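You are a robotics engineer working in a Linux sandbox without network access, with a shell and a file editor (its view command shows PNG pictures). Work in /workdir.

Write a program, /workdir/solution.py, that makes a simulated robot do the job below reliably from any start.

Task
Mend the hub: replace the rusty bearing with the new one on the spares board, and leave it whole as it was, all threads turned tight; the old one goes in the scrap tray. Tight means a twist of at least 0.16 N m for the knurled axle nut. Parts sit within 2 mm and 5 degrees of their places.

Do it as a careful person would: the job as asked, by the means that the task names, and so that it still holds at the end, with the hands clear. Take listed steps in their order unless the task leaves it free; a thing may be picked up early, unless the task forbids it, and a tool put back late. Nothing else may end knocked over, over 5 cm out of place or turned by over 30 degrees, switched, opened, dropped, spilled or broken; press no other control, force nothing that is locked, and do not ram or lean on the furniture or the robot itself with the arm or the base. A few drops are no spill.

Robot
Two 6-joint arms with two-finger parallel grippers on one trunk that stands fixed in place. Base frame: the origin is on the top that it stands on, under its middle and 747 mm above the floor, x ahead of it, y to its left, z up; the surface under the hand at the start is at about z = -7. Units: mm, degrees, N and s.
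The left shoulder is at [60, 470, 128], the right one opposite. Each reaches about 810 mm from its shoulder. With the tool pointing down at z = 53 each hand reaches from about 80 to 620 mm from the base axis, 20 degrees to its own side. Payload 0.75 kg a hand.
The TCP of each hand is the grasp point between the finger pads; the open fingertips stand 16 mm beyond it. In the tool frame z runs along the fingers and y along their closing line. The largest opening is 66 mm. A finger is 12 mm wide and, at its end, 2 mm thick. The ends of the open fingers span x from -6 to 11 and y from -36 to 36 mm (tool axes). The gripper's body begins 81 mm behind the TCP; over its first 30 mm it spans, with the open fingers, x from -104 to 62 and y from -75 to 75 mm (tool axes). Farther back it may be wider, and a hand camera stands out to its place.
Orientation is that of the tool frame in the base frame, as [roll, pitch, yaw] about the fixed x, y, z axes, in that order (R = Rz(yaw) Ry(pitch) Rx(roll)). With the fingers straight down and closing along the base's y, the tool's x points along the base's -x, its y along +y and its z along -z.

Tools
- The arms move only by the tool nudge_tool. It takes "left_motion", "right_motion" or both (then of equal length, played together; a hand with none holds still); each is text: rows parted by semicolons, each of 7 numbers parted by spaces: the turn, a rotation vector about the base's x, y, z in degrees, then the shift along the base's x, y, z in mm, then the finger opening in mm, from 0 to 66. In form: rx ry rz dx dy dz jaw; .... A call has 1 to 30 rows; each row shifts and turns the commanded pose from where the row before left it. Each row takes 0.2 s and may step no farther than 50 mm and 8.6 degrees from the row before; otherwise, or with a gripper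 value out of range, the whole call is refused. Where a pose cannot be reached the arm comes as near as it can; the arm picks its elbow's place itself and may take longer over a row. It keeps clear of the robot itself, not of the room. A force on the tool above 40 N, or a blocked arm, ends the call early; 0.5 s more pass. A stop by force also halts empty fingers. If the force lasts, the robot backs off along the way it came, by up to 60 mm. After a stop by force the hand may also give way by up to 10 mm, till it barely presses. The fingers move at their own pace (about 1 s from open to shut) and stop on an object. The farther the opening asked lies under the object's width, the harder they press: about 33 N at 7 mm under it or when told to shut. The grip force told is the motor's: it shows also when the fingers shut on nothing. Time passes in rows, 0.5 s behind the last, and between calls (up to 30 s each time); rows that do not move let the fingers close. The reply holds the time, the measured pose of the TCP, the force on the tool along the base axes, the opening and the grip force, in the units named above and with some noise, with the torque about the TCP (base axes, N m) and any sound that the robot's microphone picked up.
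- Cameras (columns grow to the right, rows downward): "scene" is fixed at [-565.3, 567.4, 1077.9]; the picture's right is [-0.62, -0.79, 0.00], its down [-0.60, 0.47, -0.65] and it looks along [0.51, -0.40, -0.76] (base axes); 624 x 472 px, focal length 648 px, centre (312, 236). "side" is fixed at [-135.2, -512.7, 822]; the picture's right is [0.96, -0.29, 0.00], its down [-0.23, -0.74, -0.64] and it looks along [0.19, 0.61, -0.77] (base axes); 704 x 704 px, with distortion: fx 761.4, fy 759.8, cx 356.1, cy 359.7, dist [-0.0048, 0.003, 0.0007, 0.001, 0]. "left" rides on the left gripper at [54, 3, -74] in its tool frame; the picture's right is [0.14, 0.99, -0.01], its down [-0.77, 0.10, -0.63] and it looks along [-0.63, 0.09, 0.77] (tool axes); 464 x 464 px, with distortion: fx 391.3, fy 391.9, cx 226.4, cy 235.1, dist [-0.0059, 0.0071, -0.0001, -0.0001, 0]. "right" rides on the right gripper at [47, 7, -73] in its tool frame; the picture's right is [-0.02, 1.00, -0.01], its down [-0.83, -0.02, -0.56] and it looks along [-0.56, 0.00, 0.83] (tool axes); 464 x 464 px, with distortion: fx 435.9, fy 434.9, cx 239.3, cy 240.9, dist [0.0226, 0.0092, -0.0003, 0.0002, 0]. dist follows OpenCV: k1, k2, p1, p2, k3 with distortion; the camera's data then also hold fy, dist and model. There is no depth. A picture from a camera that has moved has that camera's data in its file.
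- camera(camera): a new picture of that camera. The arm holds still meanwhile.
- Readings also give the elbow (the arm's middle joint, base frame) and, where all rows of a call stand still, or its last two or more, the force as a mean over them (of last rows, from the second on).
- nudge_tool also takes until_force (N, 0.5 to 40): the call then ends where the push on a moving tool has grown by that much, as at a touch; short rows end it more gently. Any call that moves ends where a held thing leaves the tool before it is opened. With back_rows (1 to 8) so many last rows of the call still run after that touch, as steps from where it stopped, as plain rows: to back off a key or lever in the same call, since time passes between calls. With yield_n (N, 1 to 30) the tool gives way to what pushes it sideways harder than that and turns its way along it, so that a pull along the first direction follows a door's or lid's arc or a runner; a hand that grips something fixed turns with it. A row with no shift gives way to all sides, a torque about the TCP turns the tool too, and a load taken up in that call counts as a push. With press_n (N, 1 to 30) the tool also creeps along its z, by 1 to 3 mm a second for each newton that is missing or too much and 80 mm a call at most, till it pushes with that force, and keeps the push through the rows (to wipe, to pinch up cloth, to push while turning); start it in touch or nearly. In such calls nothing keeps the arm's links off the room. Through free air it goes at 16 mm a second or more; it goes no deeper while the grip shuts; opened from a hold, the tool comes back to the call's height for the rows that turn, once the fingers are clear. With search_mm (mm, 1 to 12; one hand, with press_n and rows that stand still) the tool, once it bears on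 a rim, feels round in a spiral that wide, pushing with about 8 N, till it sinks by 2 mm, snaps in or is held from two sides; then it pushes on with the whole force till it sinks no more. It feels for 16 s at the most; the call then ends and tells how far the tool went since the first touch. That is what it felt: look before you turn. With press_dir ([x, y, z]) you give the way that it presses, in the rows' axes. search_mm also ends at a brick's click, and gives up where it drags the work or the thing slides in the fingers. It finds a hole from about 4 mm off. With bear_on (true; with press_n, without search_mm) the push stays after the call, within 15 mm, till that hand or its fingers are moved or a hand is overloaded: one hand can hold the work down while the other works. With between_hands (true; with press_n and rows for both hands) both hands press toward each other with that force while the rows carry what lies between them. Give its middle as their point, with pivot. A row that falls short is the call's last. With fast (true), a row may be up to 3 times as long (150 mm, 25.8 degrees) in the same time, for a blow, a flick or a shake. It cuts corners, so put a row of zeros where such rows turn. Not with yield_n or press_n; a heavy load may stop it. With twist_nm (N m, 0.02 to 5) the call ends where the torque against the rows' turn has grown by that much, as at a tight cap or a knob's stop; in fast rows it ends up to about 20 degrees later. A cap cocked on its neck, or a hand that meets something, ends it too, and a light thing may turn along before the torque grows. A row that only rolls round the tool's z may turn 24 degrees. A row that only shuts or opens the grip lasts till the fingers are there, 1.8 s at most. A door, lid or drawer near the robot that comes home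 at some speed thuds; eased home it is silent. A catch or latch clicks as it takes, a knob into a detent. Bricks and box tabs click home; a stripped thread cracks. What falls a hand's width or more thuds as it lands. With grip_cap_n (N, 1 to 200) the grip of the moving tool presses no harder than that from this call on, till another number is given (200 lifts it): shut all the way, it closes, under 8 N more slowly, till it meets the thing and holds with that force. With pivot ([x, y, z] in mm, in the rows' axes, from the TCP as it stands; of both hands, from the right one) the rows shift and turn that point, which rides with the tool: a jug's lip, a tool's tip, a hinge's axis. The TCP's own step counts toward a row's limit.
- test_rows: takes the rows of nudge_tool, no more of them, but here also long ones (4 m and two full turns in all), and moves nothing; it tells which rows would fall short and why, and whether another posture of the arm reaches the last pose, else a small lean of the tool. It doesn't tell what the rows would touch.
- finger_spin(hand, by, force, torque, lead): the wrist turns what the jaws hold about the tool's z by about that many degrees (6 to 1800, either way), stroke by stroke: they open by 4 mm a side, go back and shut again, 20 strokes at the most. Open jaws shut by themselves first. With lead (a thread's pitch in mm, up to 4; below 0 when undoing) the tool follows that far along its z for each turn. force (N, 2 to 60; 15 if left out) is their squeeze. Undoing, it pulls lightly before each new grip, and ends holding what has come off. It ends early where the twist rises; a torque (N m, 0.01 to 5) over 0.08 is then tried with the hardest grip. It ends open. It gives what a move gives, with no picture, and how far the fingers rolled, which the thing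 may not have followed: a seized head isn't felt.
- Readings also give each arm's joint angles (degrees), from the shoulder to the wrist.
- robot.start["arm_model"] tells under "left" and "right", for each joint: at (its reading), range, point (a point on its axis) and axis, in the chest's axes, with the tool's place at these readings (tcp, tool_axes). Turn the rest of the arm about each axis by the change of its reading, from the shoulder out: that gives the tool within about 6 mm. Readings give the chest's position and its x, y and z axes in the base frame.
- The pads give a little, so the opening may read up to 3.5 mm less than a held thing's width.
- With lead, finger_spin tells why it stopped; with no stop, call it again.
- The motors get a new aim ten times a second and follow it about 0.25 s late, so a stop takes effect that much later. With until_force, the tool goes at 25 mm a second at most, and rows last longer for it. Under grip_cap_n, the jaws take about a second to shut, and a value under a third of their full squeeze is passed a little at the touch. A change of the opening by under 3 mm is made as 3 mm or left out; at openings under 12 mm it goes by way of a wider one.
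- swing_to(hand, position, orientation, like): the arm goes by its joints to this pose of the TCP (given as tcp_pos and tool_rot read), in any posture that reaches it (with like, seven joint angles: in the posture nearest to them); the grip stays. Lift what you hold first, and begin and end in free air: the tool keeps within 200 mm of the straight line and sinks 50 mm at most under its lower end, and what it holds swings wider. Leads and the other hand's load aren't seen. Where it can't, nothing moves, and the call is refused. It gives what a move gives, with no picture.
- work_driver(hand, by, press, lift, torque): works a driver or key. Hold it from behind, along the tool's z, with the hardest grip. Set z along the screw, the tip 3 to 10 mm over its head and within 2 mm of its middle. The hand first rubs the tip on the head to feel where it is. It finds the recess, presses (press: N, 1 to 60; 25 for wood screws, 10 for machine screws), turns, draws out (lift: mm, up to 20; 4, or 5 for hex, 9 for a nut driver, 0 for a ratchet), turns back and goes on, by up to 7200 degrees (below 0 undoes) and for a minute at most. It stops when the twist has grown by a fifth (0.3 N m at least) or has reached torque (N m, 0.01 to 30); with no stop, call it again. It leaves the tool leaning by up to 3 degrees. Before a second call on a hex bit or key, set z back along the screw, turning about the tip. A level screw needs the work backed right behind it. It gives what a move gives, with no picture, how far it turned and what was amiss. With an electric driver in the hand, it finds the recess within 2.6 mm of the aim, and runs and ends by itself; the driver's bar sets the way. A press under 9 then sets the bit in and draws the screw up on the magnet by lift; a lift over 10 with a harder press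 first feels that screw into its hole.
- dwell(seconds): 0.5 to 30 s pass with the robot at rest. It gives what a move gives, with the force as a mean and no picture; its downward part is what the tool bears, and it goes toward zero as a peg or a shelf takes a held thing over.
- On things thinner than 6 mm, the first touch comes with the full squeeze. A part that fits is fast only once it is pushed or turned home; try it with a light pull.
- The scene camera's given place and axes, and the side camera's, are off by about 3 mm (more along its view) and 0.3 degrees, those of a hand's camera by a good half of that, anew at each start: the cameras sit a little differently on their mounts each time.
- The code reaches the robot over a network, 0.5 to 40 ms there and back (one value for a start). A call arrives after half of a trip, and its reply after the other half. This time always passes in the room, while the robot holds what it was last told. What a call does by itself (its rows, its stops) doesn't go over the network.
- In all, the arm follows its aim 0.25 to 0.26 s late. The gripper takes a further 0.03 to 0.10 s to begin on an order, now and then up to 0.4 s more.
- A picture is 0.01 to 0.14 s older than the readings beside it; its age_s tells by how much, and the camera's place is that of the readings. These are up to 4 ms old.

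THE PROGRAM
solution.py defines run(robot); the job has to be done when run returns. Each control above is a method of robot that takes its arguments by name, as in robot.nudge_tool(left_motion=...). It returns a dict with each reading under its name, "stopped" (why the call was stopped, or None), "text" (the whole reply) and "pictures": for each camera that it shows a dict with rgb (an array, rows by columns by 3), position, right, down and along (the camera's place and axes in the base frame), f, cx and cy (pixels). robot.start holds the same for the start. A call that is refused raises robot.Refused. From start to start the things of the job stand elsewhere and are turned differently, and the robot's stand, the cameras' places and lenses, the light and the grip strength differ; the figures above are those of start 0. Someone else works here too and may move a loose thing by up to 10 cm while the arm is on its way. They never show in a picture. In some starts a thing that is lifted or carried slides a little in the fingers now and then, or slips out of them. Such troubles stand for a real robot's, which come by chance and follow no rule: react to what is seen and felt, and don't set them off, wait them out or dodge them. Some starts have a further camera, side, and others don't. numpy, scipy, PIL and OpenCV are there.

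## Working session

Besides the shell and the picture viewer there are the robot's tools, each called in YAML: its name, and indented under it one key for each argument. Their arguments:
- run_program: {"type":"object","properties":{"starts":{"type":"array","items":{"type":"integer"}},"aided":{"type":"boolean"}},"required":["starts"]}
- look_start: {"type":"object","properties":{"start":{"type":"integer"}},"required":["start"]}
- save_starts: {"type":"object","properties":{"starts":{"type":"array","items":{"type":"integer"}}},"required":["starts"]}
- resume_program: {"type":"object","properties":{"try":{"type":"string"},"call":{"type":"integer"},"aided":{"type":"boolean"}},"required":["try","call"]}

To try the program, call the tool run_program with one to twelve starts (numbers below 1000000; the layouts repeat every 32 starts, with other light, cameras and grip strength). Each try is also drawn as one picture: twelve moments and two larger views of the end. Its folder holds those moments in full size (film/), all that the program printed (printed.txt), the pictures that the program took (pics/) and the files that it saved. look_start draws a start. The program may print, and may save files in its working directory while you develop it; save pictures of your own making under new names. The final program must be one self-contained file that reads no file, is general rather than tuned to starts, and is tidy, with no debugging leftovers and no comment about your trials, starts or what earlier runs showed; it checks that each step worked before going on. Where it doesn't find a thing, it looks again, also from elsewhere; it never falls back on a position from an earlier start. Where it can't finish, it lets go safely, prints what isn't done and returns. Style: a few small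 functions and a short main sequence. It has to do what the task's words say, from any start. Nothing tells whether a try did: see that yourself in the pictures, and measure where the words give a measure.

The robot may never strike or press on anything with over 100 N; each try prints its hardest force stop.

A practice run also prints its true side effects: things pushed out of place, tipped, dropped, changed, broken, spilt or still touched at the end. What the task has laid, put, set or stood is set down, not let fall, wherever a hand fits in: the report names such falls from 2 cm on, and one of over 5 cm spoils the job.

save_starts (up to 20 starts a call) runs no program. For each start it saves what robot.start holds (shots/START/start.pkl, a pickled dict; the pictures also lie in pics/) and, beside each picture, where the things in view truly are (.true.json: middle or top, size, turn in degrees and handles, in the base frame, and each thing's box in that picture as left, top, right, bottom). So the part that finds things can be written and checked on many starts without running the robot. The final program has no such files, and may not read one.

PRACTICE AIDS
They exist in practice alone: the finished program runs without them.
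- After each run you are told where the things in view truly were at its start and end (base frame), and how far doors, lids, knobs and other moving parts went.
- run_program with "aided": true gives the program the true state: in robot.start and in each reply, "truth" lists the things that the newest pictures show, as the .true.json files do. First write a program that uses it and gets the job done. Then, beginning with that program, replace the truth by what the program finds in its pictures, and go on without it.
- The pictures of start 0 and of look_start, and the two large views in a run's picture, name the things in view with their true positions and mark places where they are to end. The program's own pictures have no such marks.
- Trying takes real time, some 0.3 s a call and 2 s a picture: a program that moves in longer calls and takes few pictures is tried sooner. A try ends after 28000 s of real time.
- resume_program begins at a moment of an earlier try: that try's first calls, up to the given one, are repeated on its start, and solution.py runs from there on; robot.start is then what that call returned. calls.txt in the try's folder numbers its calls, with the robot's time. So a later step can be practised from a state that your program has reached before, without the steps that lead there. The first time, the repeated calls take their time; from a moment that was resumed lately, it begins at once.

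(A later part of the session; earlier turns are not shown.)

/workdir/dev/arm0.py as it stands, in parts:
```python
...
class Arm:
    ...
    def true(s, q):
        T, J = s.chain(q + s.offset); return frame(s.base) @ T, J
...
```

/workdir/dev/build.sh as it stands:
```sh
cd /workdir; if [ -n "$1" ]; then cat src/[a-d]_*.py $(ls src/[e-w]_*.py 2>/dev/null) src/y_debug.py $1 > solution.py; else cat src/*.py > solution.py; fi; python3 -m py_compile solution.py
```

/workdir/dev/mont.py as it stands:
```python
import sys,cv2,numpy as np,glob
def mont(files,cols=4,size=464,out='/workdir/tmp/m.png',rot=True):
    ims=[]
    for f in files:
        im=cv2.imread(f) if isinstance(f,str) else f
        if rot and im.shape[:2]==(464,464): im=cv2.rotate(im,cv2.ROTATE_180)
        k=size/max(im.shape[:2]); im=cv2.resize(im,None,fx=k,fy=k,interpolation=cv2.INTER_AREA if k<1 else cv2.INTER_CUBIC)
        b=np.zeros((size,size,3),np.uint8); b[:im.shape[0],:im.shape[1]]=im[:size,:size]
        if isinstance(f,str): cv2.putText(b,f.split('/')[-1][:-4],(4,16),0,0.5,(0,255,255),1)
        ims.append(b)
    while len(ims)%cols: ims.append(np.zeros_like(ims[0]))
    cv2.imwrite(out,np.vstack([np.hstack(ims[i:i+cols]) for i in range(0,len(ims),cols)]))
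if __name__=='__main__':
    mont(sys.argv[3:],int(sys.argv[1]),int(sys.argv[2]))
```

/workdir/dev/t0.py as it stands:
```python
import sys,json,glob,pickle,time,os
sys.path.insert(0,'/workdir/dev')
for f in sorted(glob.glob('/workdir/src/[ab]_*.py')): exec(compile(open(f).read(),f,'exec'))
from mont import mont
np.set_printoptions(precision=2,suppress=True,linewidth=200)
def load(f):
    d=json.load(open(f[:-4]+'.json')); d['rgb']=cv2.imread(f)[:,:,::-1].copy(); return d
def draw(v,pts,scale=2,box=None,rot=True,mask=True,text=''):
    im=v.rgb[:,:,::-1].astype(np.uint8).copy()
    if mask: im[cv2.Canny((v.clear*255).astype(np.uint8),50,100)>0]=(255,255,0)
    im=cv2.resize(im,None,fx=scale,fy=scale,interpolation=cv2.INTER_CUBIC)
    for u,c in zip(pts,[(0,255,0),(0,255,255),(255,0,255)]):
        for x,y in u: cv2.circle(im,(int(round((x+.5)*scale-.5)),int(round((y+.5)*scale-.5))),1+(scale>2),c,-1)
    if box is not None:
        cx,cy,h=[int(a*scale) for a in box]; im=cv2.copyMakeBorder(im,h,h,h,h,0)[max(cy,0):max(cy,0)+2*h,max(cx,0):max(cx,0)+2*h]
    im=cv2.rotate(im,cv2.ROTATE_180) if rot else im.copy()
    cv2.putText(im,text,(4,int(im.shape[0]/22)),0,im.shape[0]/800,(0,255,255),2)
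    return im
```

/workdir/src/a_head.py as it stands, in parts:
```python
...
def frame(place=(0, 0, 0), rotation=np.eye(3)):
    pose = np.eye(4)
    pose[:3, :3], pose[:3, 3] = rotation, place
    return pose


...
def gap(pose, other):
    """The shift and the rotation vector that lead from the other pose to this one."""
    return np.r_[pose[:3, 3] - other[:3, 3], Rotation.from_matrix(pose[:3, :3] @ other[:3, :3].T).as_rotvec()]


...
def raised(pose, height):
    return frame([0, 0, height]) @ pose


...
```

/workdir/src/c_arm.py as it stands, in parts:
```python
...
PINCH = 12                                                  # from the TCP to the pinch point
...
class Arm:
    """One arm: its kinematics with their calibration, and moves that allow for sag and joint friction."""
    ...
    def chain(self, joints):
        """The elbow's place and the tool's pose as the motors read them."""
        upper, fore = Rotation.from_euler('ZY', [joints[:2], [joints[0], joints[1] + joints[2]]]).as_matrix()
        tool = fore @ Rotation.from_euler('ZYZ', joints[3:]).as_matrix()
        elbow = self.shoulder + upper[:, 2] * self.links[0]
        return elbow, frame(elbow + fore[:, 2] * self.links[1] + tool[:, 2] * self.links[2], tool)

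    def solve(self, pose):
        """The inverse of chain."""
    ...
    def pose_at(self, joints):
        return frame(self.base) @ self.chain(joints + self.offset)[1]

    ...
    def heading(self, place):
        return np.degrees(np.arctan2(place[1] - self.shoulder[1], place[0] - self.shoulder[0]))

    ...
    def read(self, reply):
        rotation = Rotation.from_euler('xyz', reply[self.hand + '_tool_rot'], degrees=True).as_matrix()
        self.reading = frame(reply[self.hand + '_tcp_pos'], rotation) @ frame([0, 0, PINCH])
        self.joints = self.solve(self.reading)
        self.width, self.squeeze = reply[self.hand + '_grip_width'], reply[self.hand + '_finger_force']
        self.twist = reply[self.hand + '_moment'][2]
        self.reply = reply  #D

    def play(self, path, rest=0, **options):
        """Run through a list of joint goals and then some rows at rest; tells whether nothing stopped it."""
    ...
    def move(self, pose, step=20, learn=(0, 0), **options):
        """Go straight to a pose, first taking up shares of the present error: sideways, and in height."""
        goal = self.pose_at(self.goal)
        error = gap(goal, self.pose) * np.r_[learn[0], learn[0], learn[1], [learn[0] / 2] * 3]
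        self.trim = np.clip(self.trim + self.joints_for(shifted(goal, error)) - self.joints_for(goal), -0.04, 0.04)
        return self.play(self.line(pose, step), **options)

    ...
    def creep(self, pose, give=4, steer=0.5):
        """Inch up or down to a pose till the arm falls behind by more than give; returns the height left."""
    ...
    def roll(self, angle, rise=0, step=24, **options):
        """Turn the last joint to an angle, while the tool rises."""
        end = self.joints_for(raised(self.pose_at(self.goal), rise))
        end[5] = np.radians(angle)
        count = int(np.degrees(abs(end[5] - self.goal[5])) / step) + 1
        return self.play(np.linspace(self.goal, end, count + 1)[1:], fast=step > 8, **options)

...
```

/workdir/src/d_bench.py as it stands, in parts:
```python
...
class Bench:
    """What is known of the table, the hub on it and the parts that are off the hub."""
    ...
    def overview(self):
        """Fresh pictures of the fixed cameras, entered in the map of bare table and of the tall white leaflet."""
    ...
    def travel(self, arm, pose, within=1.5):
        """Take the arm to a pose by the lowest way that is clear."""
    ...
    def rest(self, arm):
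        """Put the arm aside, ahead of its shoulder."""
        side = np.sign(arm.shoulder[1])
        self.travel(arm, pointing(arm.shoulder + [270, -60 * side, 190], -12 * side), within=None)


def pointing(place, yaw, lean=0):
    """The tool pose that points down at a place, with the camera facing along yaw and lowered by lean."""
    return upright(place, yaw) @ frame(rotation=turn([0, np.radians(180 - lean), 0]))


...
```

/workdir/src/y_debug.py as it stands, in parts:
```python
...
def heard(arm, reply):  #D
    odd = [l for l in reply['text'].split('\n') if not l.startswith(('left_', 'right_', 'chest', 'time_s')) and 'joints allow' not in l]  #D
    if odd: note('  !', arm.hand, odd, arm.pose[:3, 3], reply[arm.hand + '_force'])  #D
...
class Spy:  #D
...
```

View /workdir/tmp/m.png

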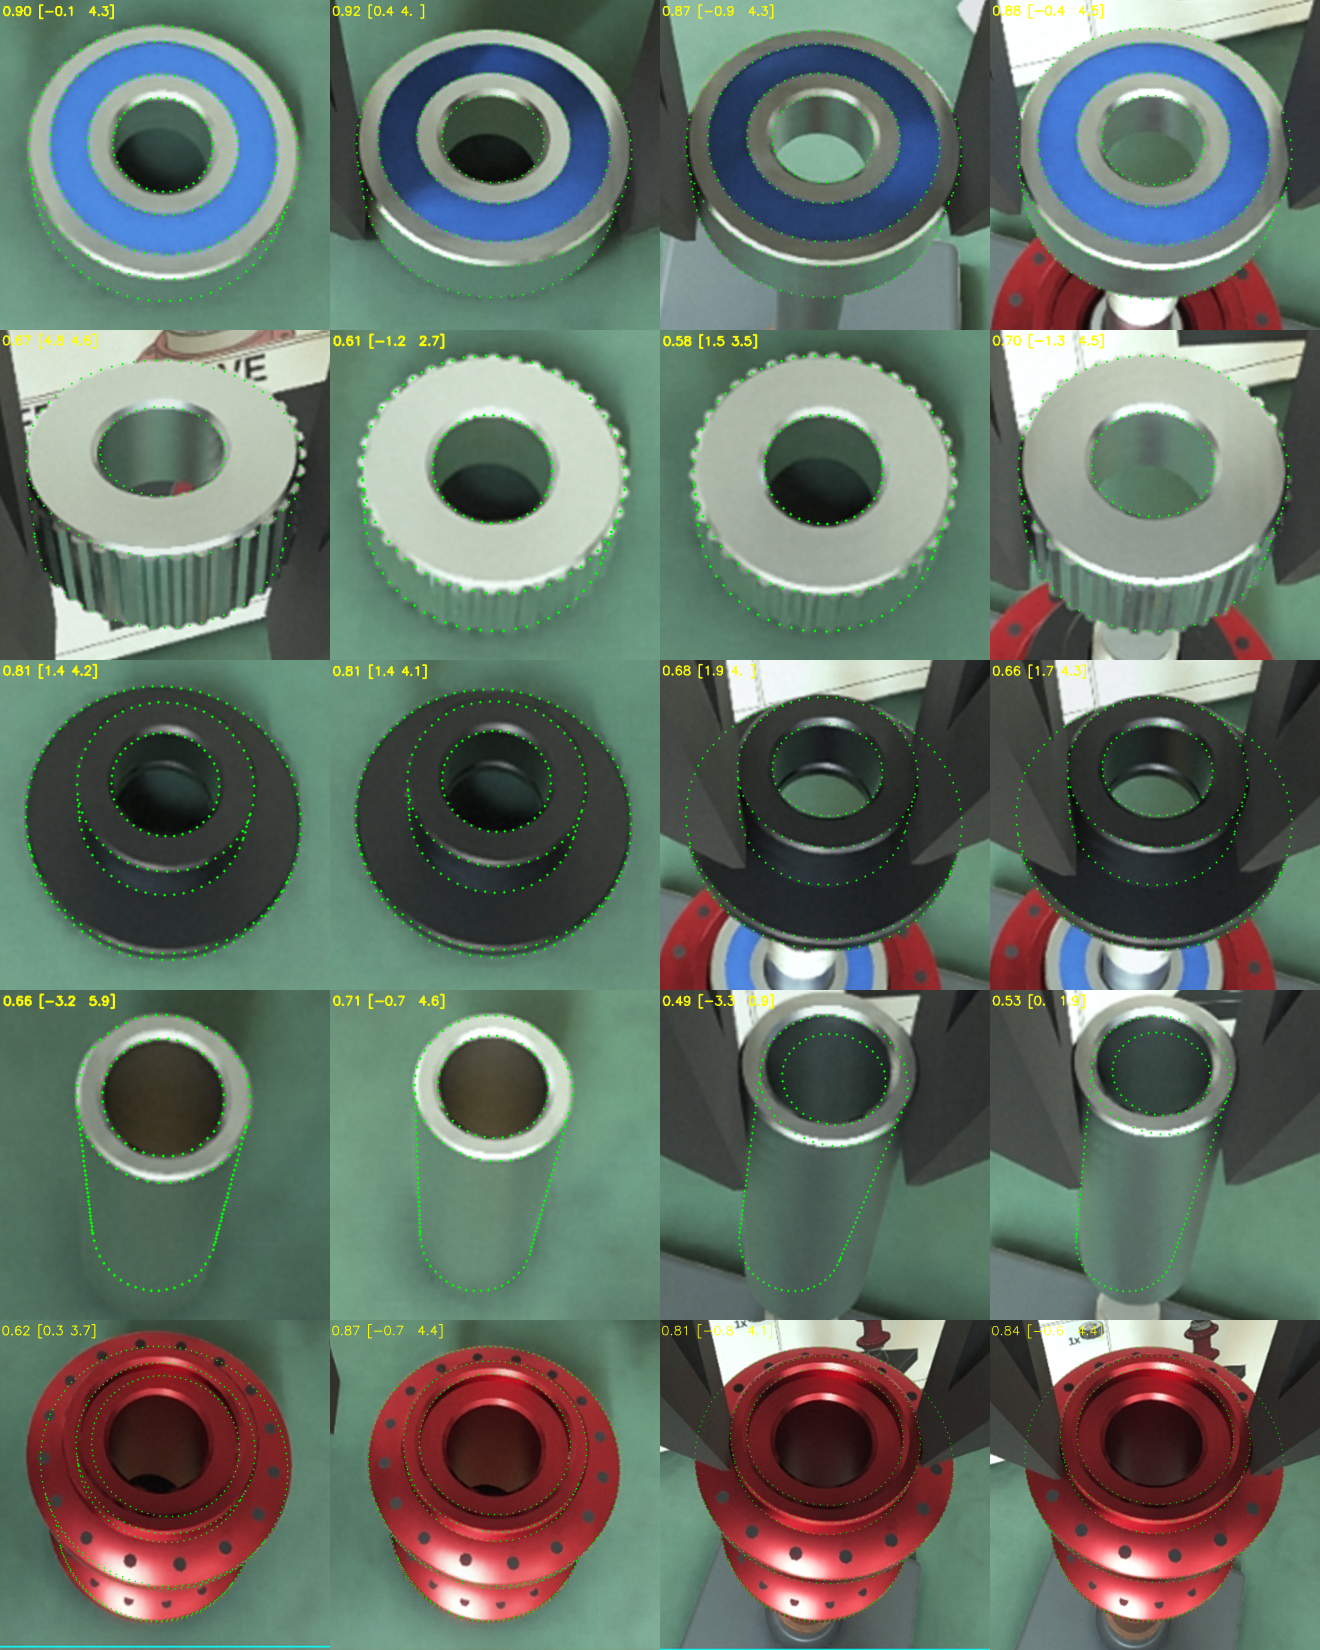

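```bash
cd /workdir && cat > dev/m2.py <<'EOF'
def run(robot):
    bench = Bench(Spy(robot)); log = []
    bench.overview()
    for arm in bench.arms: bench.rest(arm)
    for arm, side in zip(bench.arms, (1, -1)):
        place = np.array([230, 310 * side, 40.])
        arm.jaw = 0
        bench.travel(arm, pointing(place, arm.heading(place), 15))
        arm.move(raised(arm.pose_at(arm.goal), -22), 5)
        arm.creep(raised(arm.pose_at(arm.goal), -30))
        def rec(tag):
            r = arm.reply; log.append((arm.hand, tag, arm.joints, arm.solve(arm.aim), r[arm.hand + '_force'], r[arm.hand + '_moment'], arm.reading[:3, 3]))
        for k in range(5):
            arm.move(raised(arm.pose_at(arm.goal), -2), rest=3); rec('down')
        for j in range(6):
            for s in (1, -1):
                arm.trim[j] += s * np.radians([.6, .5, .8, 2, 2, 1][j]); arm.play([], rest=3); rec('j%d' % j)
                arm.trim[j] -= s * np.radians([.6, .5, .8, 2, 2, 1][j])
        for k in range(6):
            arm.move(raised(arm.pose_at(arm.goal), 3), rest=3); rec('up')
        arm.move(raised(arm.pose_at(arm.goal), 50))
    pickle.dump((log, robot.start), open('log.pkl', 'wb'))
EOF
bash dev/build.sh dev/m2.py; python3 - <<'EOF'
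import json,glob
for s in (1,6,10,12,13):
    T={}
    for f in glob.glob('/workdir/shots/%d/pics/*.true.json'%s):
        for t in json.load(open(f))['things']:
            if 'centre' in t: T[t['name']+str(t['centre'][2]>50)]=t['centre'][:2]
    print(s,{k[:8]:v for k,v in T.items() if k[:4] not in('dust','knur','hub ','rust') or 'leaf' in k})
EOF
```

```text
1 {'axle sta': [188.0, 82.0], 'bearingF': [67.0, -260.0], 'hub leaf': [397.0, -95.0], 'scrap tr': [180.0, 251.0], 'orange t': [525.0, 384.0], 'spares b': [37.0, -245.0]}
6 {'axle sta': [178.0, -79.0], 'bearingF': [199.0, -321.0], 'orange t': [438.0, 413.0], 'spares b': [185.0, -297.0]}
10 {'axle sta': [208.0, -99.0], 'bearingF': [174.0, -292.0], 'orange t': [283.0, 512.0], 'spares b': [149.0, -263.0], 'hub leaf': [389.0, 93.0]}
12 {'axle sta': [205.0, -134.0], 'bearingF': [103.0, 250.0], 'spares b': [123.0, 258.0]}
13 {'axle sta': [132.0, 46.0], 'bearingF': [209.0, -228.0], 'hub leaf': [494.0, 27.0], 'scrap tr': [144.0, 214.0], 'spares b': [193.0, -223.0], 'orange t': [412.0, 505.0]}
```

run_program:
  starts: [0,1]
  aided: true

```text
start 0: the program ran to its end; ended at 98 s after 85 calls; force stops 40, the hardest at 64 N; side effects: none; picture: runs/026_start0/film.png
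truly, at the start (base frame, mm): axle stand middle [124.0, -10.0, 66.0], turned -114.0 degrees; bearing middle [26.0, -232.0, 6.0], turned -92.0 degrees; hub shell middle [124.0, -10.0, 78.0], turned -114.0 degrees; bearing middle [124.0, -10.0, 110.0], turned -114.0 degrees; dust cap middle [124.0, -10.0, 122.0], turned -114.0 degrees; knurled axle nut middle [124.0, -10.0, 138.0], turned 176.0 degrees; scrap tray top [31.0, 247.0, -4.0], turned 138.0 degrees; hub leaflet middle [358.0, -44.0, 125.0], turned -74.0 degrees; orange t-shirt middle [358.0, 458.0, 25.0], its own corners (two of the hem, then the upper outer ends) [[348.0, 544.0, -6.0], [362.0, 466.0, -6.0], [257.0, 415.0, -6.0], [435.0, 511.0, -6.0]], the middle of its top edge [325.0, 370.0, -5.0], 21% lying open; scrap tray middle [31.0, 247.0, 3.0], turned -42.0 degrees; spares board middle [49.0, -253.0, -3.0], turned -74.0 degrees
truly, at the end (base frame, mm): axle stand middle [124.0, -10.0, 66.0], turned -114.0 degrees; bearing middle [26.0, -232.0, 6.0], turned -92.0 degrees; hub shell middle [124.0, -10.0, 78.0], turned -114.0 degrees; bearing middle [124.0, -10.0, 110.0], turned -114.0 degrees; dust cap middle [124.0, -10.0, 122.0], turned -114.0 degrees; knurled axle nut middle [124.0, -10.0, 138.0], turned 176.0 degrees; scrap tray top [31.0, 247.0, -4.0], turned 138.0 degrees; spares board middle [49.0, -253.0, -3.0], turned -74.0 degrees; orange t-shirt middle [358.0, 458.0, 25.0], its own corners (two of the hem, then the upper outer ends) [[348.0, 544.0, -6.0], [362.0, 466.0, -6.0], [257.0, 415.0, -6.0], [435.0, 511.0, -6.0]], the middle of its top edge [325.0, 370.0, -5.0], 21% lying open; scrap tray middle [31.0, 247.0, 3.0], turned -42.0 degrees; hub leaflet middle [358.0, -44.0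, 125.0], turned -74.0 degrees

start 1: the program ran to its end; ended at 92 s after 77 calls; force stops 37, the hardest at 69 N; side effects: none; picture: runs/026_start1/film.png
truly, at the start (base frame, mm): axle stand middle [188.0, 82.0, 68.0], turned -145.0 degrees; hub shell middle [188.0, 82.0, 79.0], turned -145.0 degrees; bearing middle [67.0, -260.0, 9.0], turned 52.0 degrees; dust cap middle [188.0, 82.0, 122.0], turned -145.0 degrees; knurled axle nut middle [188.0, 82.0, 136.0], turned 67.0 degrees; rusty bearing middle [188.0, 82.0, 111.0], turned -145.0 degrees; scrap tray top [180.0, 251.0, 0.0], turned 84.0 degrees; hub leaflet middle [397.0, -95.0, 129.0], turned -89.0 degrees; scrap tray middle [180.0, 251.0, 7.0], turned -96.0 degrees; orange t-shirt middle [525.0, 384.0, 29.0], its own corners (two of the hem, then the upper outer ends) [[532.0, 470.0, -2.0], [531.0, 391.0, -2.0], [417.0, 363.0, -3.0], [611.0, 421.0, -3.0]], the middle of its top edge [475.0, 304.0, -2.0], 21% lying open; spares board middle [37.0, -245.0, 1.0], turned -66.0 degrees
truly, at the end (base frame, mm): axle stand middle [188.0, 82.0, 68.0], turned -145.0 degrees; hub shell middle [188.0, 82.0, 79.0], turned -145.0 degrees; bearing middle [67.0, -260.0, 9.0], turned 52.0 degrees; dust cap middle [188.0, 82.0, 122.0], turned -145.0 degrees; knurled axle nut middle [188.0, 82.0, 136.0], turned 67.0 degrees; rusty bearing middle [188.0, 82.0, 111.0], turned -145.0 degrees; scrap tray top [180.0, 251.0, 0.0], turned 84.0 degrees; scrap tray middle [180.0, 251.0, 7.0], turned -96.0 degrees; spares board middle [37.0, -245.0, 1.0], turned -66.0 degrees; hub leaflet middle [397.0, -95.0, 129.0], turned -89.0 degrees; orange t-shirt middle [525.0, 384.0, 29.0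], its own corners (two of the hem, then the upper outer ends) [[532.0, 470.0, -2.0], [531.0, 391.0, -2.0], [417.0, 363.0, -3.0], [611.0, 421.0, -3.0]], the middle of its top edge [475.0, 304.0, -2.0], 21% lying open
```

```bash
cd /workdir && cat > dev/t7.py <<'EOF'
exec(open('/workdir/dev/t0.py').read()); exec(open('/workdir/src/c_arm.py').read())
class R: pass
for d in sorted(glob.glob('runs/026*')):
    log,st=pickle.load(open(d+'/log.pkl','rb')); r=R(); r.start=st
    for hand in ('left','right'):
        a=Arm(r,hand); L=[];T=[]
        for h,tag,q,aim,F,M,p in log:
            if h!=hand: continue
            tcp=lambda q:a.chain(q)[1]@frame([0,0,-12])
            J=np.array([gap(tcp(q+e*1e-5),tcp(q))*1e5 for e in np.eye(6)])
            T.append(-J@np.r_[np.array(F)/1000,M]); L.append(np.degrees(aim-q))
            if d.endswith('0') and hand=='right': print(tag,L[-1],T[-1],F,p)
        L=np.array(L);T=np.array(T)
        print(d,hand,[np.polyfit(L[:,j],T[:,j],1) for j in range(6)], np.array([np.corrcoef(L[:,j],T[:,j])[0,1] for j in range(6)]))
EOF
python3 dev/t7.py
```

```text
runs/026_start0 left [array([0.57, 0.02]), array([3.32, 0.56]), array([4.44, 0.09]), array([0.24, 0.06]), array([ 1.47, -0.74]), array([0.06, 0.02])] [0.4  0.8  0.95 0.57 0.63 0.25]
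down [0. 0. 0. 0. 0. 0.] [-0.21 -0.36 -2.37  0.06 -0.97  0.09] [-5.2, -4.1, 0.8] [ 227.89 -309.49   -5.35]
down [0. 0. 0. 0. 0. 0.] [-0.35 -0.73 -2.3  -0.01 -0.79  0.08] [-4.5, -2.6, -1.7] [ 226.75 -310.23   -5.35]
down [0. 0. 0. 0. 0. 0.] [-0.17 -0.41 -1.36  0.06 -0.38  0.09] [-2.5, -1.8, -1.4] [ 225.89 -311.14   -5.34]
down [0. 0. 0. 0. 0. 0.] [-0.14  0.58 -0.18  0.08 -0.16  0.09] [-2.1, -1.6, 3.2] [ 226.04 -311.39   -5.44]
down [0. 0. 0. 0. 0. 0.] [-0.38 -0.15 -1.74 -0.   -0.64  0.1 ] [-4.7, -2.7, 0.8] [ 226.05 -311.4    -5.3 ]
j0 [0. 0. 0. 0. 0. 0.] [-0.23  0.88  0.68  0.06  0.19  0.09] [-1.1, -0.1, 3.8] [ 226.2  -311.68   -5.4 ]
j0 [0. 0. 0. 0. 0. 0.] [-0.02  0.56  0.19  0.09 -0.17  0.07] [-0.9, -1.1, 3.7] [ 226.65 -311.7    -5.49]
j1 [0. 0. 0. 0. 0. 0.] [-0.12 -0.32 -0.76  0.07 -0.07  0.08] [-1.1, -0.8, -2.0] [ 226.45 -311.91   -5.37]
j1 [0. 0. 0. 0. 0. 0.] [ 0.14  0.44 -0.29  0.14 -0.23  0.08] [-1.2, -2.4, 2.8] [ 226.72 -312.18   -5.47]
j2 [0. 0. 0. 0. 0. 0.] [-0.09 -0.06 -1.63  0.1  -0.64  0.12] [-3.7, -3.7, 1.4] [ 226.65 -312.54   -5.03]
j2 [0. 0. 0. 0. 0. 0.] [-0.2   0.42 -0.1   0.08 -0.19  0.12] [-1.7, -1.0, 3.0] [ 226.43 -312.47   -5.14]
j3 [0. 0. 0. 0. 0. 0.] [ 0.05 -0.14 -1.2   0.1  -0.39  0.08] [-2.1, -2.8, 0.0] [ 226.5  -312.61   -5.11]
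j3 [0. 0. 0. 0. 0. 0.] [-0.1  -0.01 -0.62  0.09 -0.43  0.11] [-1.6, -1.4, 1.7] [ 226.88 -312.57   -5.1 ]
j4 [0. 0. 0. 0. 0. 0.] [ 0.3   0.91  0.22  0.04 -0.01 -0.05] [-0.9, -2.6, 4.2] [ 227.26 -312.84   -4.99]
j4 [0. 0. 0. 0. 0. 0.] [ 0.09 -0.39 -1.83  0.11 -0.67  0.12] [-2.7, -3.9, -0.3] [ 227.46 -312.84   -4.94]
j5 [0. 0. 0. 0. 0. 0.] [-0.17 -0.24 -1.44  0.05 -0.43  0.11] [-3.0, -2.6, -0.2] [ 227.88 -313.14   -5.01]
j5 [0. 0. 0. 0. 0. 0.] [-0.    0.28 -0.    0.15 -0.17  0.12] [-0.5, -1.0, 2.2] [ 227.67 -312.97   -5.12]
up [0. 0. 0. 0. 0. 0.] [-0.18  0.97  1.    0.15  0.37  0.12] [-0.3, 0.1, 3.6] [ 228.03 -312.89   -5.11]
up [0. 0. 0. 0. 0. 0.] [0.07 0.69 0.5  0.21 0.1  0.13] [0.1, -1.2, 3.0] [ 228.4  -312.9    -4.98]
up [0. 0. 0. 0. 0. 0.] [-0.13  0.58  0.58  0.13  0.08  0.11] [-0.3, 0.0, 3.0] [ 228.64 -312.73   -4.88]
up [0. 0. 0. 0. 0. 0.] [-0.03  0.44  0.07  0.18 -0.06  0.15] [-0.6, -1.3, 2.4] [ 229.02 -312.77   -4.76]
up [0. 0. 0. 0. 0. 0.] [-0.13  0.61  0.45  0.11  0.17  0.08] [-0.6, -0.4, 2.4] [ 229.53 -313.01   -4.53]
up [0. 0. 0. 0. 0. 0.] [-0.02  0.37  0.15  0.14 -0.19  0.1 ] [-0.6, -0.7, 2.8] [ 229.65 -313.     -4.42]
 ** On entry to DLASCL parameter number  4 had an illegal value
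 ** On entry to DLASCL parameter number  4 had an illegal value
 ** On entry to DLASCL parameter number  4 had an illegal value
 ** On entry to DLASCL parameter number  4 had an illegal value
 ** On entry to DLASCL parameter number  5 had an illegal value
 ** On entry to DLASCL parameter number  4 had an illegal value
numpy/lib/_polynomial_impl.py:674: RuntimeWarning: invalid value encountered in divide
  lhs /= scale
Traceback (most recent call last):
  File "/workdir/dev/t7.py", line 14, in <module>
    print(d,hand,[np.polyfit(L[:,j],T[:,j],1) for j in range(6)], np.array([np.corrcoef(L[:,j],T[:,j])[0,1] for j in range(6)]))
                  ~~~~~~~~~~^^^^^^^^^^^^^^^^^
numpy.linalg.LinAlgError: SVD did not converge in Linear Least Squares
```

```bash
cd /workdir && head -14 runs/026_start0/all.txt | cut -c1-400; grep -n right runs/026_start0/all.txt | head -6 | cut -c1-400; sed -n 5,22p runs/026_start0/calls.txt | cut -c1-260
```

```text
2/0    travel left [329.9 410.  318. ] room 42 ends 42 9
3/3    travel right [ 329.9 -410.   318. ] room 36 ends 36 17
4/7    travel left [230. 310.  40.] room 17 ends 17 14
8/13    settle 2 [-0.46 -1.18  1.05]
19/24   ! left ['stops so far: 1, the hardest at 52 N', 'stopped in row 2 (left hand): the force on the tool passed its limit at 52 N (the readings are from after the stop); the commanded pose is now the measured one'] [230.31 311.06   5.12] [-0.1, 2.5, -0.6]
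19/24    creep 28.6 left 17.1 aim 13.6 [0.31 1.06]
20/25   ! left ['stops so far: 2, the hardest at 52 N', 'stopped in row 3 (left hand): the force on the tool passed its limit at 52 N (the readings are from after the stop); the commanded pose is now the measured one'] [229.96 310.85   5.02] [-1.5, 0.7, -0.3]
21/26   ! left ['stops so far: 3, the hardest at 55 N', 'stopped in row 3 (left hand): the force on the tool passed its limit at 55 N (the readings are from after the stop); the commanded pose is now the measured one'] [229.73 310.62   4.62] [-2.8, 0.9, 6.8]
22/28   ! left ['stops so far: 4, the hardest at 55 N', 'stopped in row 3 (left hand): the force on the tool passed its limit at 51 N (the readings are from after the stop); the commanded pose is now the measured one'] [229.47 310.49   4.61] [-4.0, 1.1, 7.3]
23/28   ! left ['stops so far: 5, the hardest at 55 N', 'stopped in row 3 (left hand): the force on the tool passed its limit at 49 N (the readings are from after the stop); the commanded pose is now the measured one'] [229.13 310.39   4.61] [-0.9, -1.1, 1.2]
24/30   ! left ['stops so far: 6, the hardest at 55 N', 'stopped in row 3 (left hand): the force on the tool passed its limit at 53 N (the readings are from after the stop); the commanded pose is now the measured one'] [228.79 310.24   4.52] [-2.5, 1.4, 6.5]
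25/31   ! left ['stops so far: 7, the hardest at 55 N', 'stopped in row 4 (left hand): the force on the tool passed its limit at 40 N (the readings are from after the stop); the commanded pose is now the measured one'] [228.77 310.22   4.52] [-1.9, 1.1, 5.9]
26/32   ! left ['stops so far: 8, the hardest at 55 N', 'stopped in row 4 (left hand): the force on the tool passed its limit at 40 N (the readings are from after the stop); the commanded pose is now the measured one'] [228.15 309.75   4.52] [-2.5, 3.9, 7.4]
27/33   ! left ['stops so far: 9, the hardest at 55 N', 'stopped in row 3 (left hand): the force on the tool passed its limit at 44 N (the readings are from after the stop); the commanded pose is now the measured one'] [227.79 309.48   4.42] [-1.5, 2.7, 7.9]
2:3/3    travel right [ 329.9 -410.   318. ] room 36 ends 36 17
31:43/54    travel right [ 230. -310.   40.] room 18 ends 18 14
32:44/58   ! right ['stops so far: 16, the hardest at 55 N'] [ 231.74 -309.09   47.26] [6.8, 4.3, 0.8]
33:45/58   ! right ['stops so far: 16, the hardest at 55 N'] [ 231.74 -309.09   47.26] [5.8, 4.3, 0.2]
34:46/59   ! right ['stops so far: 16, the hardest at 55 N'] [ 230.88 -309.09   43.05] [0.8, -0.3, 5.4]
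35:47/60   ! right ['stops so far: 16, the hardest at 55 N'] [ 230.42 -309.96   40.84] [1.0, -0.4, 5.9]
5 10.4 s nudge_tool
6 11.4 s nudge_tool
7 12.3 s nudge_tool
8 13.2 s nudge_tool
9 15.0 s nudge_tool
10 15.9 s nudge_tool
11 16.8 s nudge_tool
12 17.8 s nudge_tool
13 18.7 s nudge_tool
14 19.6 s nudge_tool
15 20.6 s nudge_tool
16 21.5 s nudge_tool
17 22.4 s nudge_tool
18 23.4 s nudge_tool
19 24.4 s nudge_tool
20 25.4 s nudge_tool
21 26.5 s nudge_tool
22 27.5 s nudge_tool
```

```bash
cd /workdir && sed -n 22,80p runs/026_start0/all.txt | sed 's/stops so far: //; s/, the hardest at//; s/(the readings are from after the stop); the commanded pose is now the measured one//; s/the force on the tool passed its limit//' | cut -c1-170; cat dev/arm0.py | head -70
```

```text
35/42   ! left ['15 55 N', 'stopped in row 4 (left hand):  at 40 N '] [225.62 308.19   3.28] [-3.4, 3.5, 7.3]
36/43   ! left ['16 55 N', 'stopped in row 4 (left hand):  at 42 N '] [225.32 308.11   3.11] [-2.4, 3.5, 6.7]
37/45   ! left ['16 55 N'] [228.41 302.29   6.17] [-4.4, 6.0, 2.3]
38/46   ! left ['16 55 N'] [228.78 301.51   7.06] [-0.6, 3.0, -8.5]
39/48   ! left ['16 55 N'] [228.57 301.53   9.66] [1.6, 1.2, -9.4]
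40/50   ! left ['16 55 N'] [228.76 300.92  13.16] [0.3, 0.2, -9.0]
41/51   ! left ['16 55 N'] [228.98 301.42  16.06] [0.6, 0.8, -9.2]
42/53   ! left ['16 55 N'] [228.56 301.72  19.46] [0.1, 0.3, -9.0]
43/54   ! left ['16 55 N'] [230.68 301.79  69.49] [0.6, 0.0, -7.8]
43/54    travel right [ 230. -310.   40.] room 18 ends 18 14
44/58   ! right ['16 55 N'] [ 231.74 -309.09   47.26] [6.8, 4.3, 0.8]
45/58   ! right ['16 55 N'] [ 231.74 -309.09   47.26] [5.8, 4.3, 0.2]
46/59   ! right ['16 55 N'] [ 230.88 -309.09   43.05] [0.8, -0.3, 5.4]
47/60   ! right ['16 55 N'] [ 230.42 -309.96   40.84] [1.0, -0.4, 5.9]
47/60    settle 2 [0.42 0.04 0.84]
48/62   ! right ['16 55 N'] [ 227.43 -312.31   15.91] [1.6, 0.0, 6.0]
49/63   ! right ['16 55 N'] [ 228.01 -311.45   12.1 ] [-0.7, 0.9, 5.6]
50/64   ! right ['16 55 N'] [ 228.29 -311.06   10.1 ] [-0.7, 0.1, 6.1]
51/65   ! right ['16 55 N'] [ 229.5  -310.61    9.31] [-1.7, 0.6, 5.0]
52/66   ! right ['16 55 N'] [ 230.21 -310.11    7.41] [0.2, -1.6, 5.5]
53/67   ! right ['16 55 N'] [ 229.61 -309.16    7.12] [1.3, 0.2, 6.4]
54/68   ! right ['16 55 N'] [ 229.69 -308.99    4.81] [-0.4, -0.3, 6.0]
55/69   ! right ['16 55 N'] [ 228.8  -309.08    3.41] [1.0, 0.6, 5.7]
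56/70   ! right ['16 55 N'] [ 229.11 -308.79    2.41] [0.0, 2.0, 5.0]
57/70   ! right ['16 55 N'] [ 228.9  -309.3     0.21] [0.8, 1.9, 6.1]
58/71   ! right ['16 55 N'] [ 228.55 -309.84   -1.11] [-2.5, -1.7, 9.6]
59/72   ! right ['16 55 N'] [ 228.45 -309.84   -1.11] [-6.2, -5.6, 21.7]
60/73   ! right ['16 55 N'] [ 228.45 -309.84   -1.21] [-9.1, -9.2, 30.9]
61/74   ! right ['17 55 N', 'stopped in row 2 (right hand):  at 52 N '] [ 227.96 -309.04   -1.29] [-2.9, -0.4, 2.0]
61/74    creep 27.9 left 10.7 aim 8.4 [-2.04  0.96]
62/75   ! right ['18 55 N', 'stopped in row 3 (right hand):  at 54 N '] [ 227.89 -309.49   -1.35] [-5.2, -4.1, 0.8]
63/76   ! right ['19 63 N', 'stopped in row 3 (right hand):  at 63 N '] [ 226.75 -310.23   -1.35] [-4.5, -2.6, -1.7]
64/77   ! right ['20 63 N', 'stopped in row 2 (right hand):  at 56 N '] [ 225.89 -311.14   -1.34] [-2.5, -1.8, -1.4]
65/78   ! right ['21 64 N', 'stopped in row 3 (right hand):  at 64 N '] [ 226.04 -311.39   -1.44] [-2.1, -1.6, 3.2]
66/79   ! right ['22 64 N', 'stopped in row 3 (right hand):  at 56 N '] [ 226.05 -311.4    -1.3 ] [-4.7, -2.7, 0.8]
67/80   ! right ['23 64 N', 'stopped in row 3 (right hand):  at 50 N '] [ 226.2  -311.68   -1.4 ] [-1.1, -0.1, 3.8]
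68/81   ! right ['24 64 N', 'stopped in row 3 (right hand):  at 53 N '] [ 226.65 -311.7    -1.49] [-0.9, -1.1, 3.7]
69/82   ! right ['25 64 N', 'stopped in row 3 (right hand):  at 53 N '] [ 226.45 -311.91   -1.37] [-1.1, -0.8, -2.0]
70/83   ! right ['26 64 N', 'stopped in row 3 (right hand):  at 57 N '] [ 226.72 -312.18   -1.47] [-1.2, -2.4, 2.8]
71/84   ! right ['27 64 N', 'stopped in row 3 (right hand):  at 54 N '] [ 226.65 -312.54   -1.03] [-3.7, -3.7, 1.4]
72/85   ! right ['28 64 N', 'stopped in row 3 (right hand):  at 49 N '] [ 226.43 -312.47   -1.14] [-1.7, -1.0, 3.0]
73/86   ! right ['29 64 N', 'stopped in row 3 (right hand):  at 54 N '] [ 226.5  -312.61   -1.11] [-2.1, -2.8, 0.0]
74/87   ! right ['30 64 N', 'stopped in row 3 (right hand):  at 57 N '] [ 226.88 -312.57   -1.1 ] [-1.6, -1.4, 1.7]
75/88   ! right ['31 64 N', 'stopped in row 3 (right hand):  at 40 N '] [ 227.26 -312.84   -0.99] [-0.9, -2.6, 4.2]
76/89   ! right ['32 64 N', 'stopped in row 3 (right hand):  at 52 N '] [ 227.46 -312.84   -0.94] [-2.7, -3.9, -0.3]
77/90   ! right ['33 64 N', 'stopped in row 3 (right hand):  at 49 N '] [ 227.88 -313.14   -1.01] [-3.0, -2.6, -0.2]
78/91   ! right ['34 64 N', 'stopped in row 3 (right hand):  at 57 N '] [ 227.67 -312.97   -1.12] [-0.5, -1.0, 2.2]
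79/92   ! right ['35 64 N', 'stopped in row 3 (right hand):  at 48 N '] [ 228.03 -312.89   -1.11] [-0.3, 0.1, 3.6]
80/93   ! right ['36 64 N', 'stopped in row 3 (right hand):  at 48 N '] [ 228.4  -312.9    -0.98] [0.1, -1.2, 3.0]
81/94   ! right ['37 64 N', 'stopped in row 3 (right hand):  at 48 N '] [ 228.64 -312.73   -0.88] [-0.3, 0.0, 3.0]
82/95   ! right ['38 64 N', 'stopped in row 3 (right hand):  at 48 N '] [ 229.02 -312.77   -0.76] [-0.6, -1.3, 2.4]
83/96   ! right ['39 64 N', 'stopped in row 3 (right hand):  at 52 N '] [ 229.53 -313.01   -0.53] [-0.6, -0.4, 2.4]
84/97   ! right ['40 64 N', 'stopped in row 3 (right hand):  at 48 N '] [ 229.65 -313.     -0.42] [-0.6, -0.7, 2.8]
85/98   ! right ['40 64 N'] [ 232.77 -304.76   45.94] [-0.1, 1.9, -7.8]
import numpy as np, cv2, pickle, time
np.set_printoptions(precision=2, suppress=True, linewidth=200)
inv = np.linalg.inv
norm = np.linalg.norm
USED = [0, 1, 3, 4, 5, 6]
BAND = np.radians([0.14, 0, 0.48, 0.17, 0.24, 0.18])
LOADED = np.radians([0, 0.0018, 0, 0, 0, 0])
SAG = np.radians([0, 0.6, 0.4, 0.4, 0.4, 0]) / 300
_dbg = open('dbg.txt', 'w')
def dbg(*a):
    print(*a, file=_dbg, flush=True)

def turn(v): return cv2.Rodrigues(np.asarray(v, float))[0]
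def turn_of(R):
    w = np.array([R[2, 1] - R[1, 2], R[0, 2] - R[2, 0], R[1, 0] - R[0, 1]]) / 2
    s, c = norm(w), (np.trace(R[:3, :3]) - 1) / 2
    return w * np.arctan2(s, c) / s if s > 1e-9 else w
def frame(p=(0, 0, 0), R=np.eye(3)):
    T = np.eye(4); T[:3, :3] = R; T[:3, 3] = p; return T
def gap(A, B): return np.r_[A[:3, 3] - B[:3, 3], turn_of(A[:3, :3] @ B[:3, :3].T)]
def shifted(T, d): return frame(T[:3, 3] + d[:3], turn(d[3:]) @ T[:3, :3])
def down(p, yaw=0, lean=0):
    return frame(p, turn([0, 0, np.radians(yaw)]) @ turn([0, np.pi - np.radians(lean), 0]))
def up(T, dz): return frame([0, 0, dz]) @ T

class Arm:
    def __init__(s, robot, hand):
        s.robot, s.hand = robot, hand
        st = robot.start if 'arm_model' in robot.start else pickle.load(open('/workdir/shots/0/start.pkl', 'rb'))
        m = st['arm_model'][hand]; c = np.array(st['chest position'])
        s.q0 = np.radians(m['at'])[USED]; s.points = np.array(m['point'])[USED] + c
        s.axes = np.array(m['axis'])[USED]; s.axes /= norm(s.axes, axis=1)[:, None]
        u, _, v = np.linalg.svd(np.array(m['tool_axes']).T)
        s.tool = frame(np.array(m['tcp']) + c, u @ v)
        s.offset = np.zeros(6); s.base = np.zeros(3)
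        s.read(robot.start if hand + '_tcp_pos' in robot.start else robot.dwell(seconds=.5))
        s.jaw = s.width; s.side = np.zeros(6); s.goal = s.q; s.aim = s.command(s.q)
    def chain(s, q):
        T = np.eye(4); A = []; P = []
        for a, p, d in zip(s.axes, s.points, q - s.q0):
            A.append(T[:3, :3] @ a); P.append(T[:3, :3] @ p + T[:3, 3])
            R = turn(a * d); T = T @ frame(p - R @ p, R)
        T = T @ s.tool; A = np.array(A)
        return T, np.vstack([np.cross(A, T[:3, 3] - P).T, A.T])
    def true(s, q):
        T, J = s.chain(q + s.offset); return frame(s.base) @ T, J
    def solve(s, T, q, model):
        for _ in range(40):
            now, J = model(q); d = np.linalg.solve(J, gap(T, now))
            q = q + d * min(1, 0.3 / max(1e-9, abs(d).max()))
            if abs(d).max() < 1e-4: break
        return q
    def command(s, q):
        lever = s.chain(q)[1][2]
        return s.chain(q + SAG * lever + (BAND + LOADED * abs(lever)) * s.side)[0]
    def read(s, o):
        h = s.hand; s.o = o
        r, p, y = np.radians(o[h + '_tool_rot'])
        s.seen = frame(o[h + '_tcp_pos'], turn([0, 0, y]) @ turn([0, p, 0]) @ turn([r, 0, 0]))
        s.q = s.solve(s.seen, np.radians(o[h + '_joint angles'])[USED], s.chain)
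        s.width = o[h + '_grip_width']; return o
    @property
    def pose(s): return s.true(s.q)[0]
    def play(s, qs, hold=0, **k):
        rows = []
        def row(q):
            aim = s.command(q); d = gap(aim, s.aim); s.aim, s.goal = aim, q
            rows.append(' '.join('%.4f' % v for v in (*np.degrees(d[3:]), *d[:3], s.jaw)))
        for i, q in enumerate(qs):
            ahead = qs[min(i + 2, len(qs) - 1)] - s.goal
```

View /workdir/runs/026_start0/film.png

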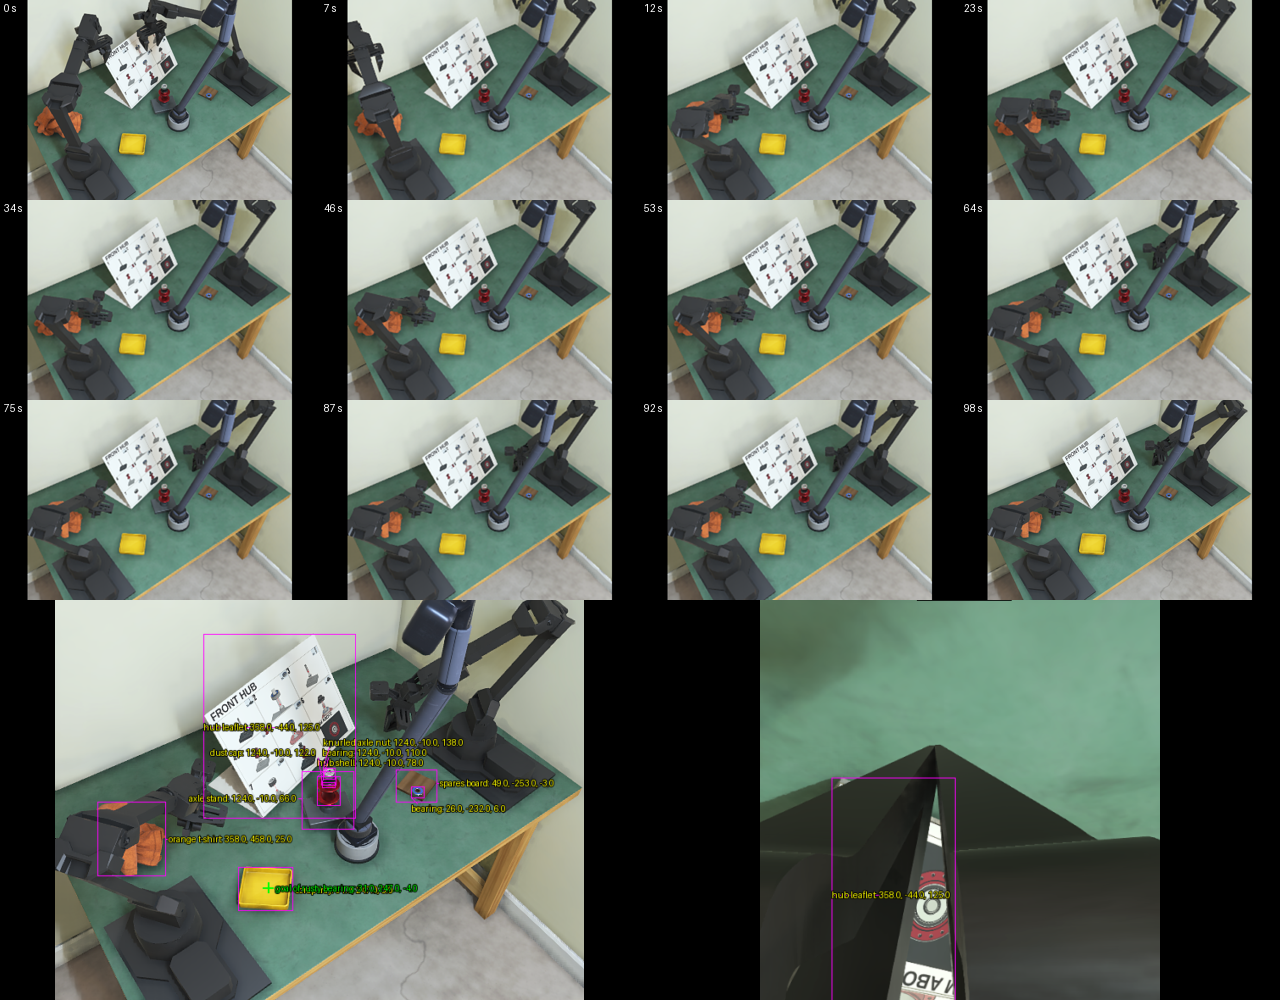

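```bash
cd /workdir && sed -i "s/and 'joints allow' not in l/and 'joints allow' not in l and 'stops so far' not in l/" src/y_debug.py && cat > dev/m2.py <<'EOF'
def run(robot):
    bench = Bench(Spy(robot)); log = []; rng = np.random.default_rng(0)
    bench.overview()
    for arm in bench.arms: bench.rest(arm)
    for arm, side in zip(bench.arms, (1, -1)):
        def rec(tag):
            r = arm.reply; log.append((arm.hand, tag, arm.joints, arm.solve(arm.aim), r[arm.hand + '_force'], r[arm.hand + '_moment'], arm.goal))
        for a in (-150, -60, 30, 120, 0):
            arm.roll(a, rest=3); rec('roll0')
        tcp = arm.aim @ frame([0, 0, -PINCH])
        o = bench.robot.swing_to(hand=arm.hand, position=list(tcp[:3, 3]), orientation=list(Rotation.from_matrix(tcp[:3, :3]).as_euler('xyz', degrees=True)))
        arm.read(o); heard(arm, o); rec('swing')
        for a in (-150, -60, 30, 120, 0):
            arm.roll(a, rest=3); rec('roll1')
        for place in ([160, 60 * side, 230.], [200, 250 * side, 130.]):
            pose = pointing(place, arm.heading(place))
            bench.travel(arm, pose, None); rec('travel'); q = arm.goal
            for k in range(16):
                to = arm.goal + np.radians(rng.uniform(.8, 1.6, 6)) * np.sign(rng.normal(0, .02, 6) + q - arm.goal)
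                arm.play(np.linspace(arm.goal, to, 3)[1:], rest=3); rec('rand')
        bench.rest(arm)
    pickle.dump((log, robot.start), open('log.pkl', 'wb'))
EOF
bash dev/build.sh dev/m2.py
cat > dev/t7.py <<'EOF'
exec(open('/workdir/dev/t0.py').read()); exec(open('/workdir/src/c_arm.py').read())
class R: pass
for d in sorted(glob.glob('runs/027*')):
    log,st=pickle.load(open(d+'/log.pkl','rb')); r=R(); r.start=st
    for hand in ('left','right'):
        a=Arm(r,hand); L=[];T=[];V=[];S=[]; last=None
        for h,tag,q,aim,F,M,g in log:
            if h!=hand: continue
            tcp=lambda q:a.chain(q)[1]@frame([0,0,-12])
            J=np.array([gap(tcp(q+e*1e-5),tcp(q))*1e5 for e in np.eye(6)])
            t=-J@np.r_[np.array(F)/1000,M]
            if tag=='rand': T.append(t); L.append(np.degrees(aim-q)); V.append(J[:,2]); S.append(np.sign(q-last))
            elif d.endswith('t0'): print(tag,np.degrees(q[5]).round(),np.degrees(aim-q),t)
            last=q
        L,T,V,S=map(np.array,(L,T,V,S)); out=[]
        for j in range(6):
            A=np.c_[T[:,j],np.arange(32)<16,np.arange(32)>=16]; c=np.linalg.lstsq(A,L[:,j],rcond=None)[0]
            B=np.c_[A[:,1:]*S[:,j:j+1],A[:,1:]]; e=np.linalg.lstsq(B,L[:,j],rcond=None)[0]
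            out.append('give %.2f fr %.2f %.2f sag %.2f %.2f (%.2f)'%(c[0],*e,np.std(B@e-L[:,j])))
        print(d[-7:],hand[0],'|'.join(out).replace('0.','.').replace('give ','').replace('sag ','s').replace('fr ','f'))
print(V[0],V[-1])
EOF
```

```text
(no output)
```

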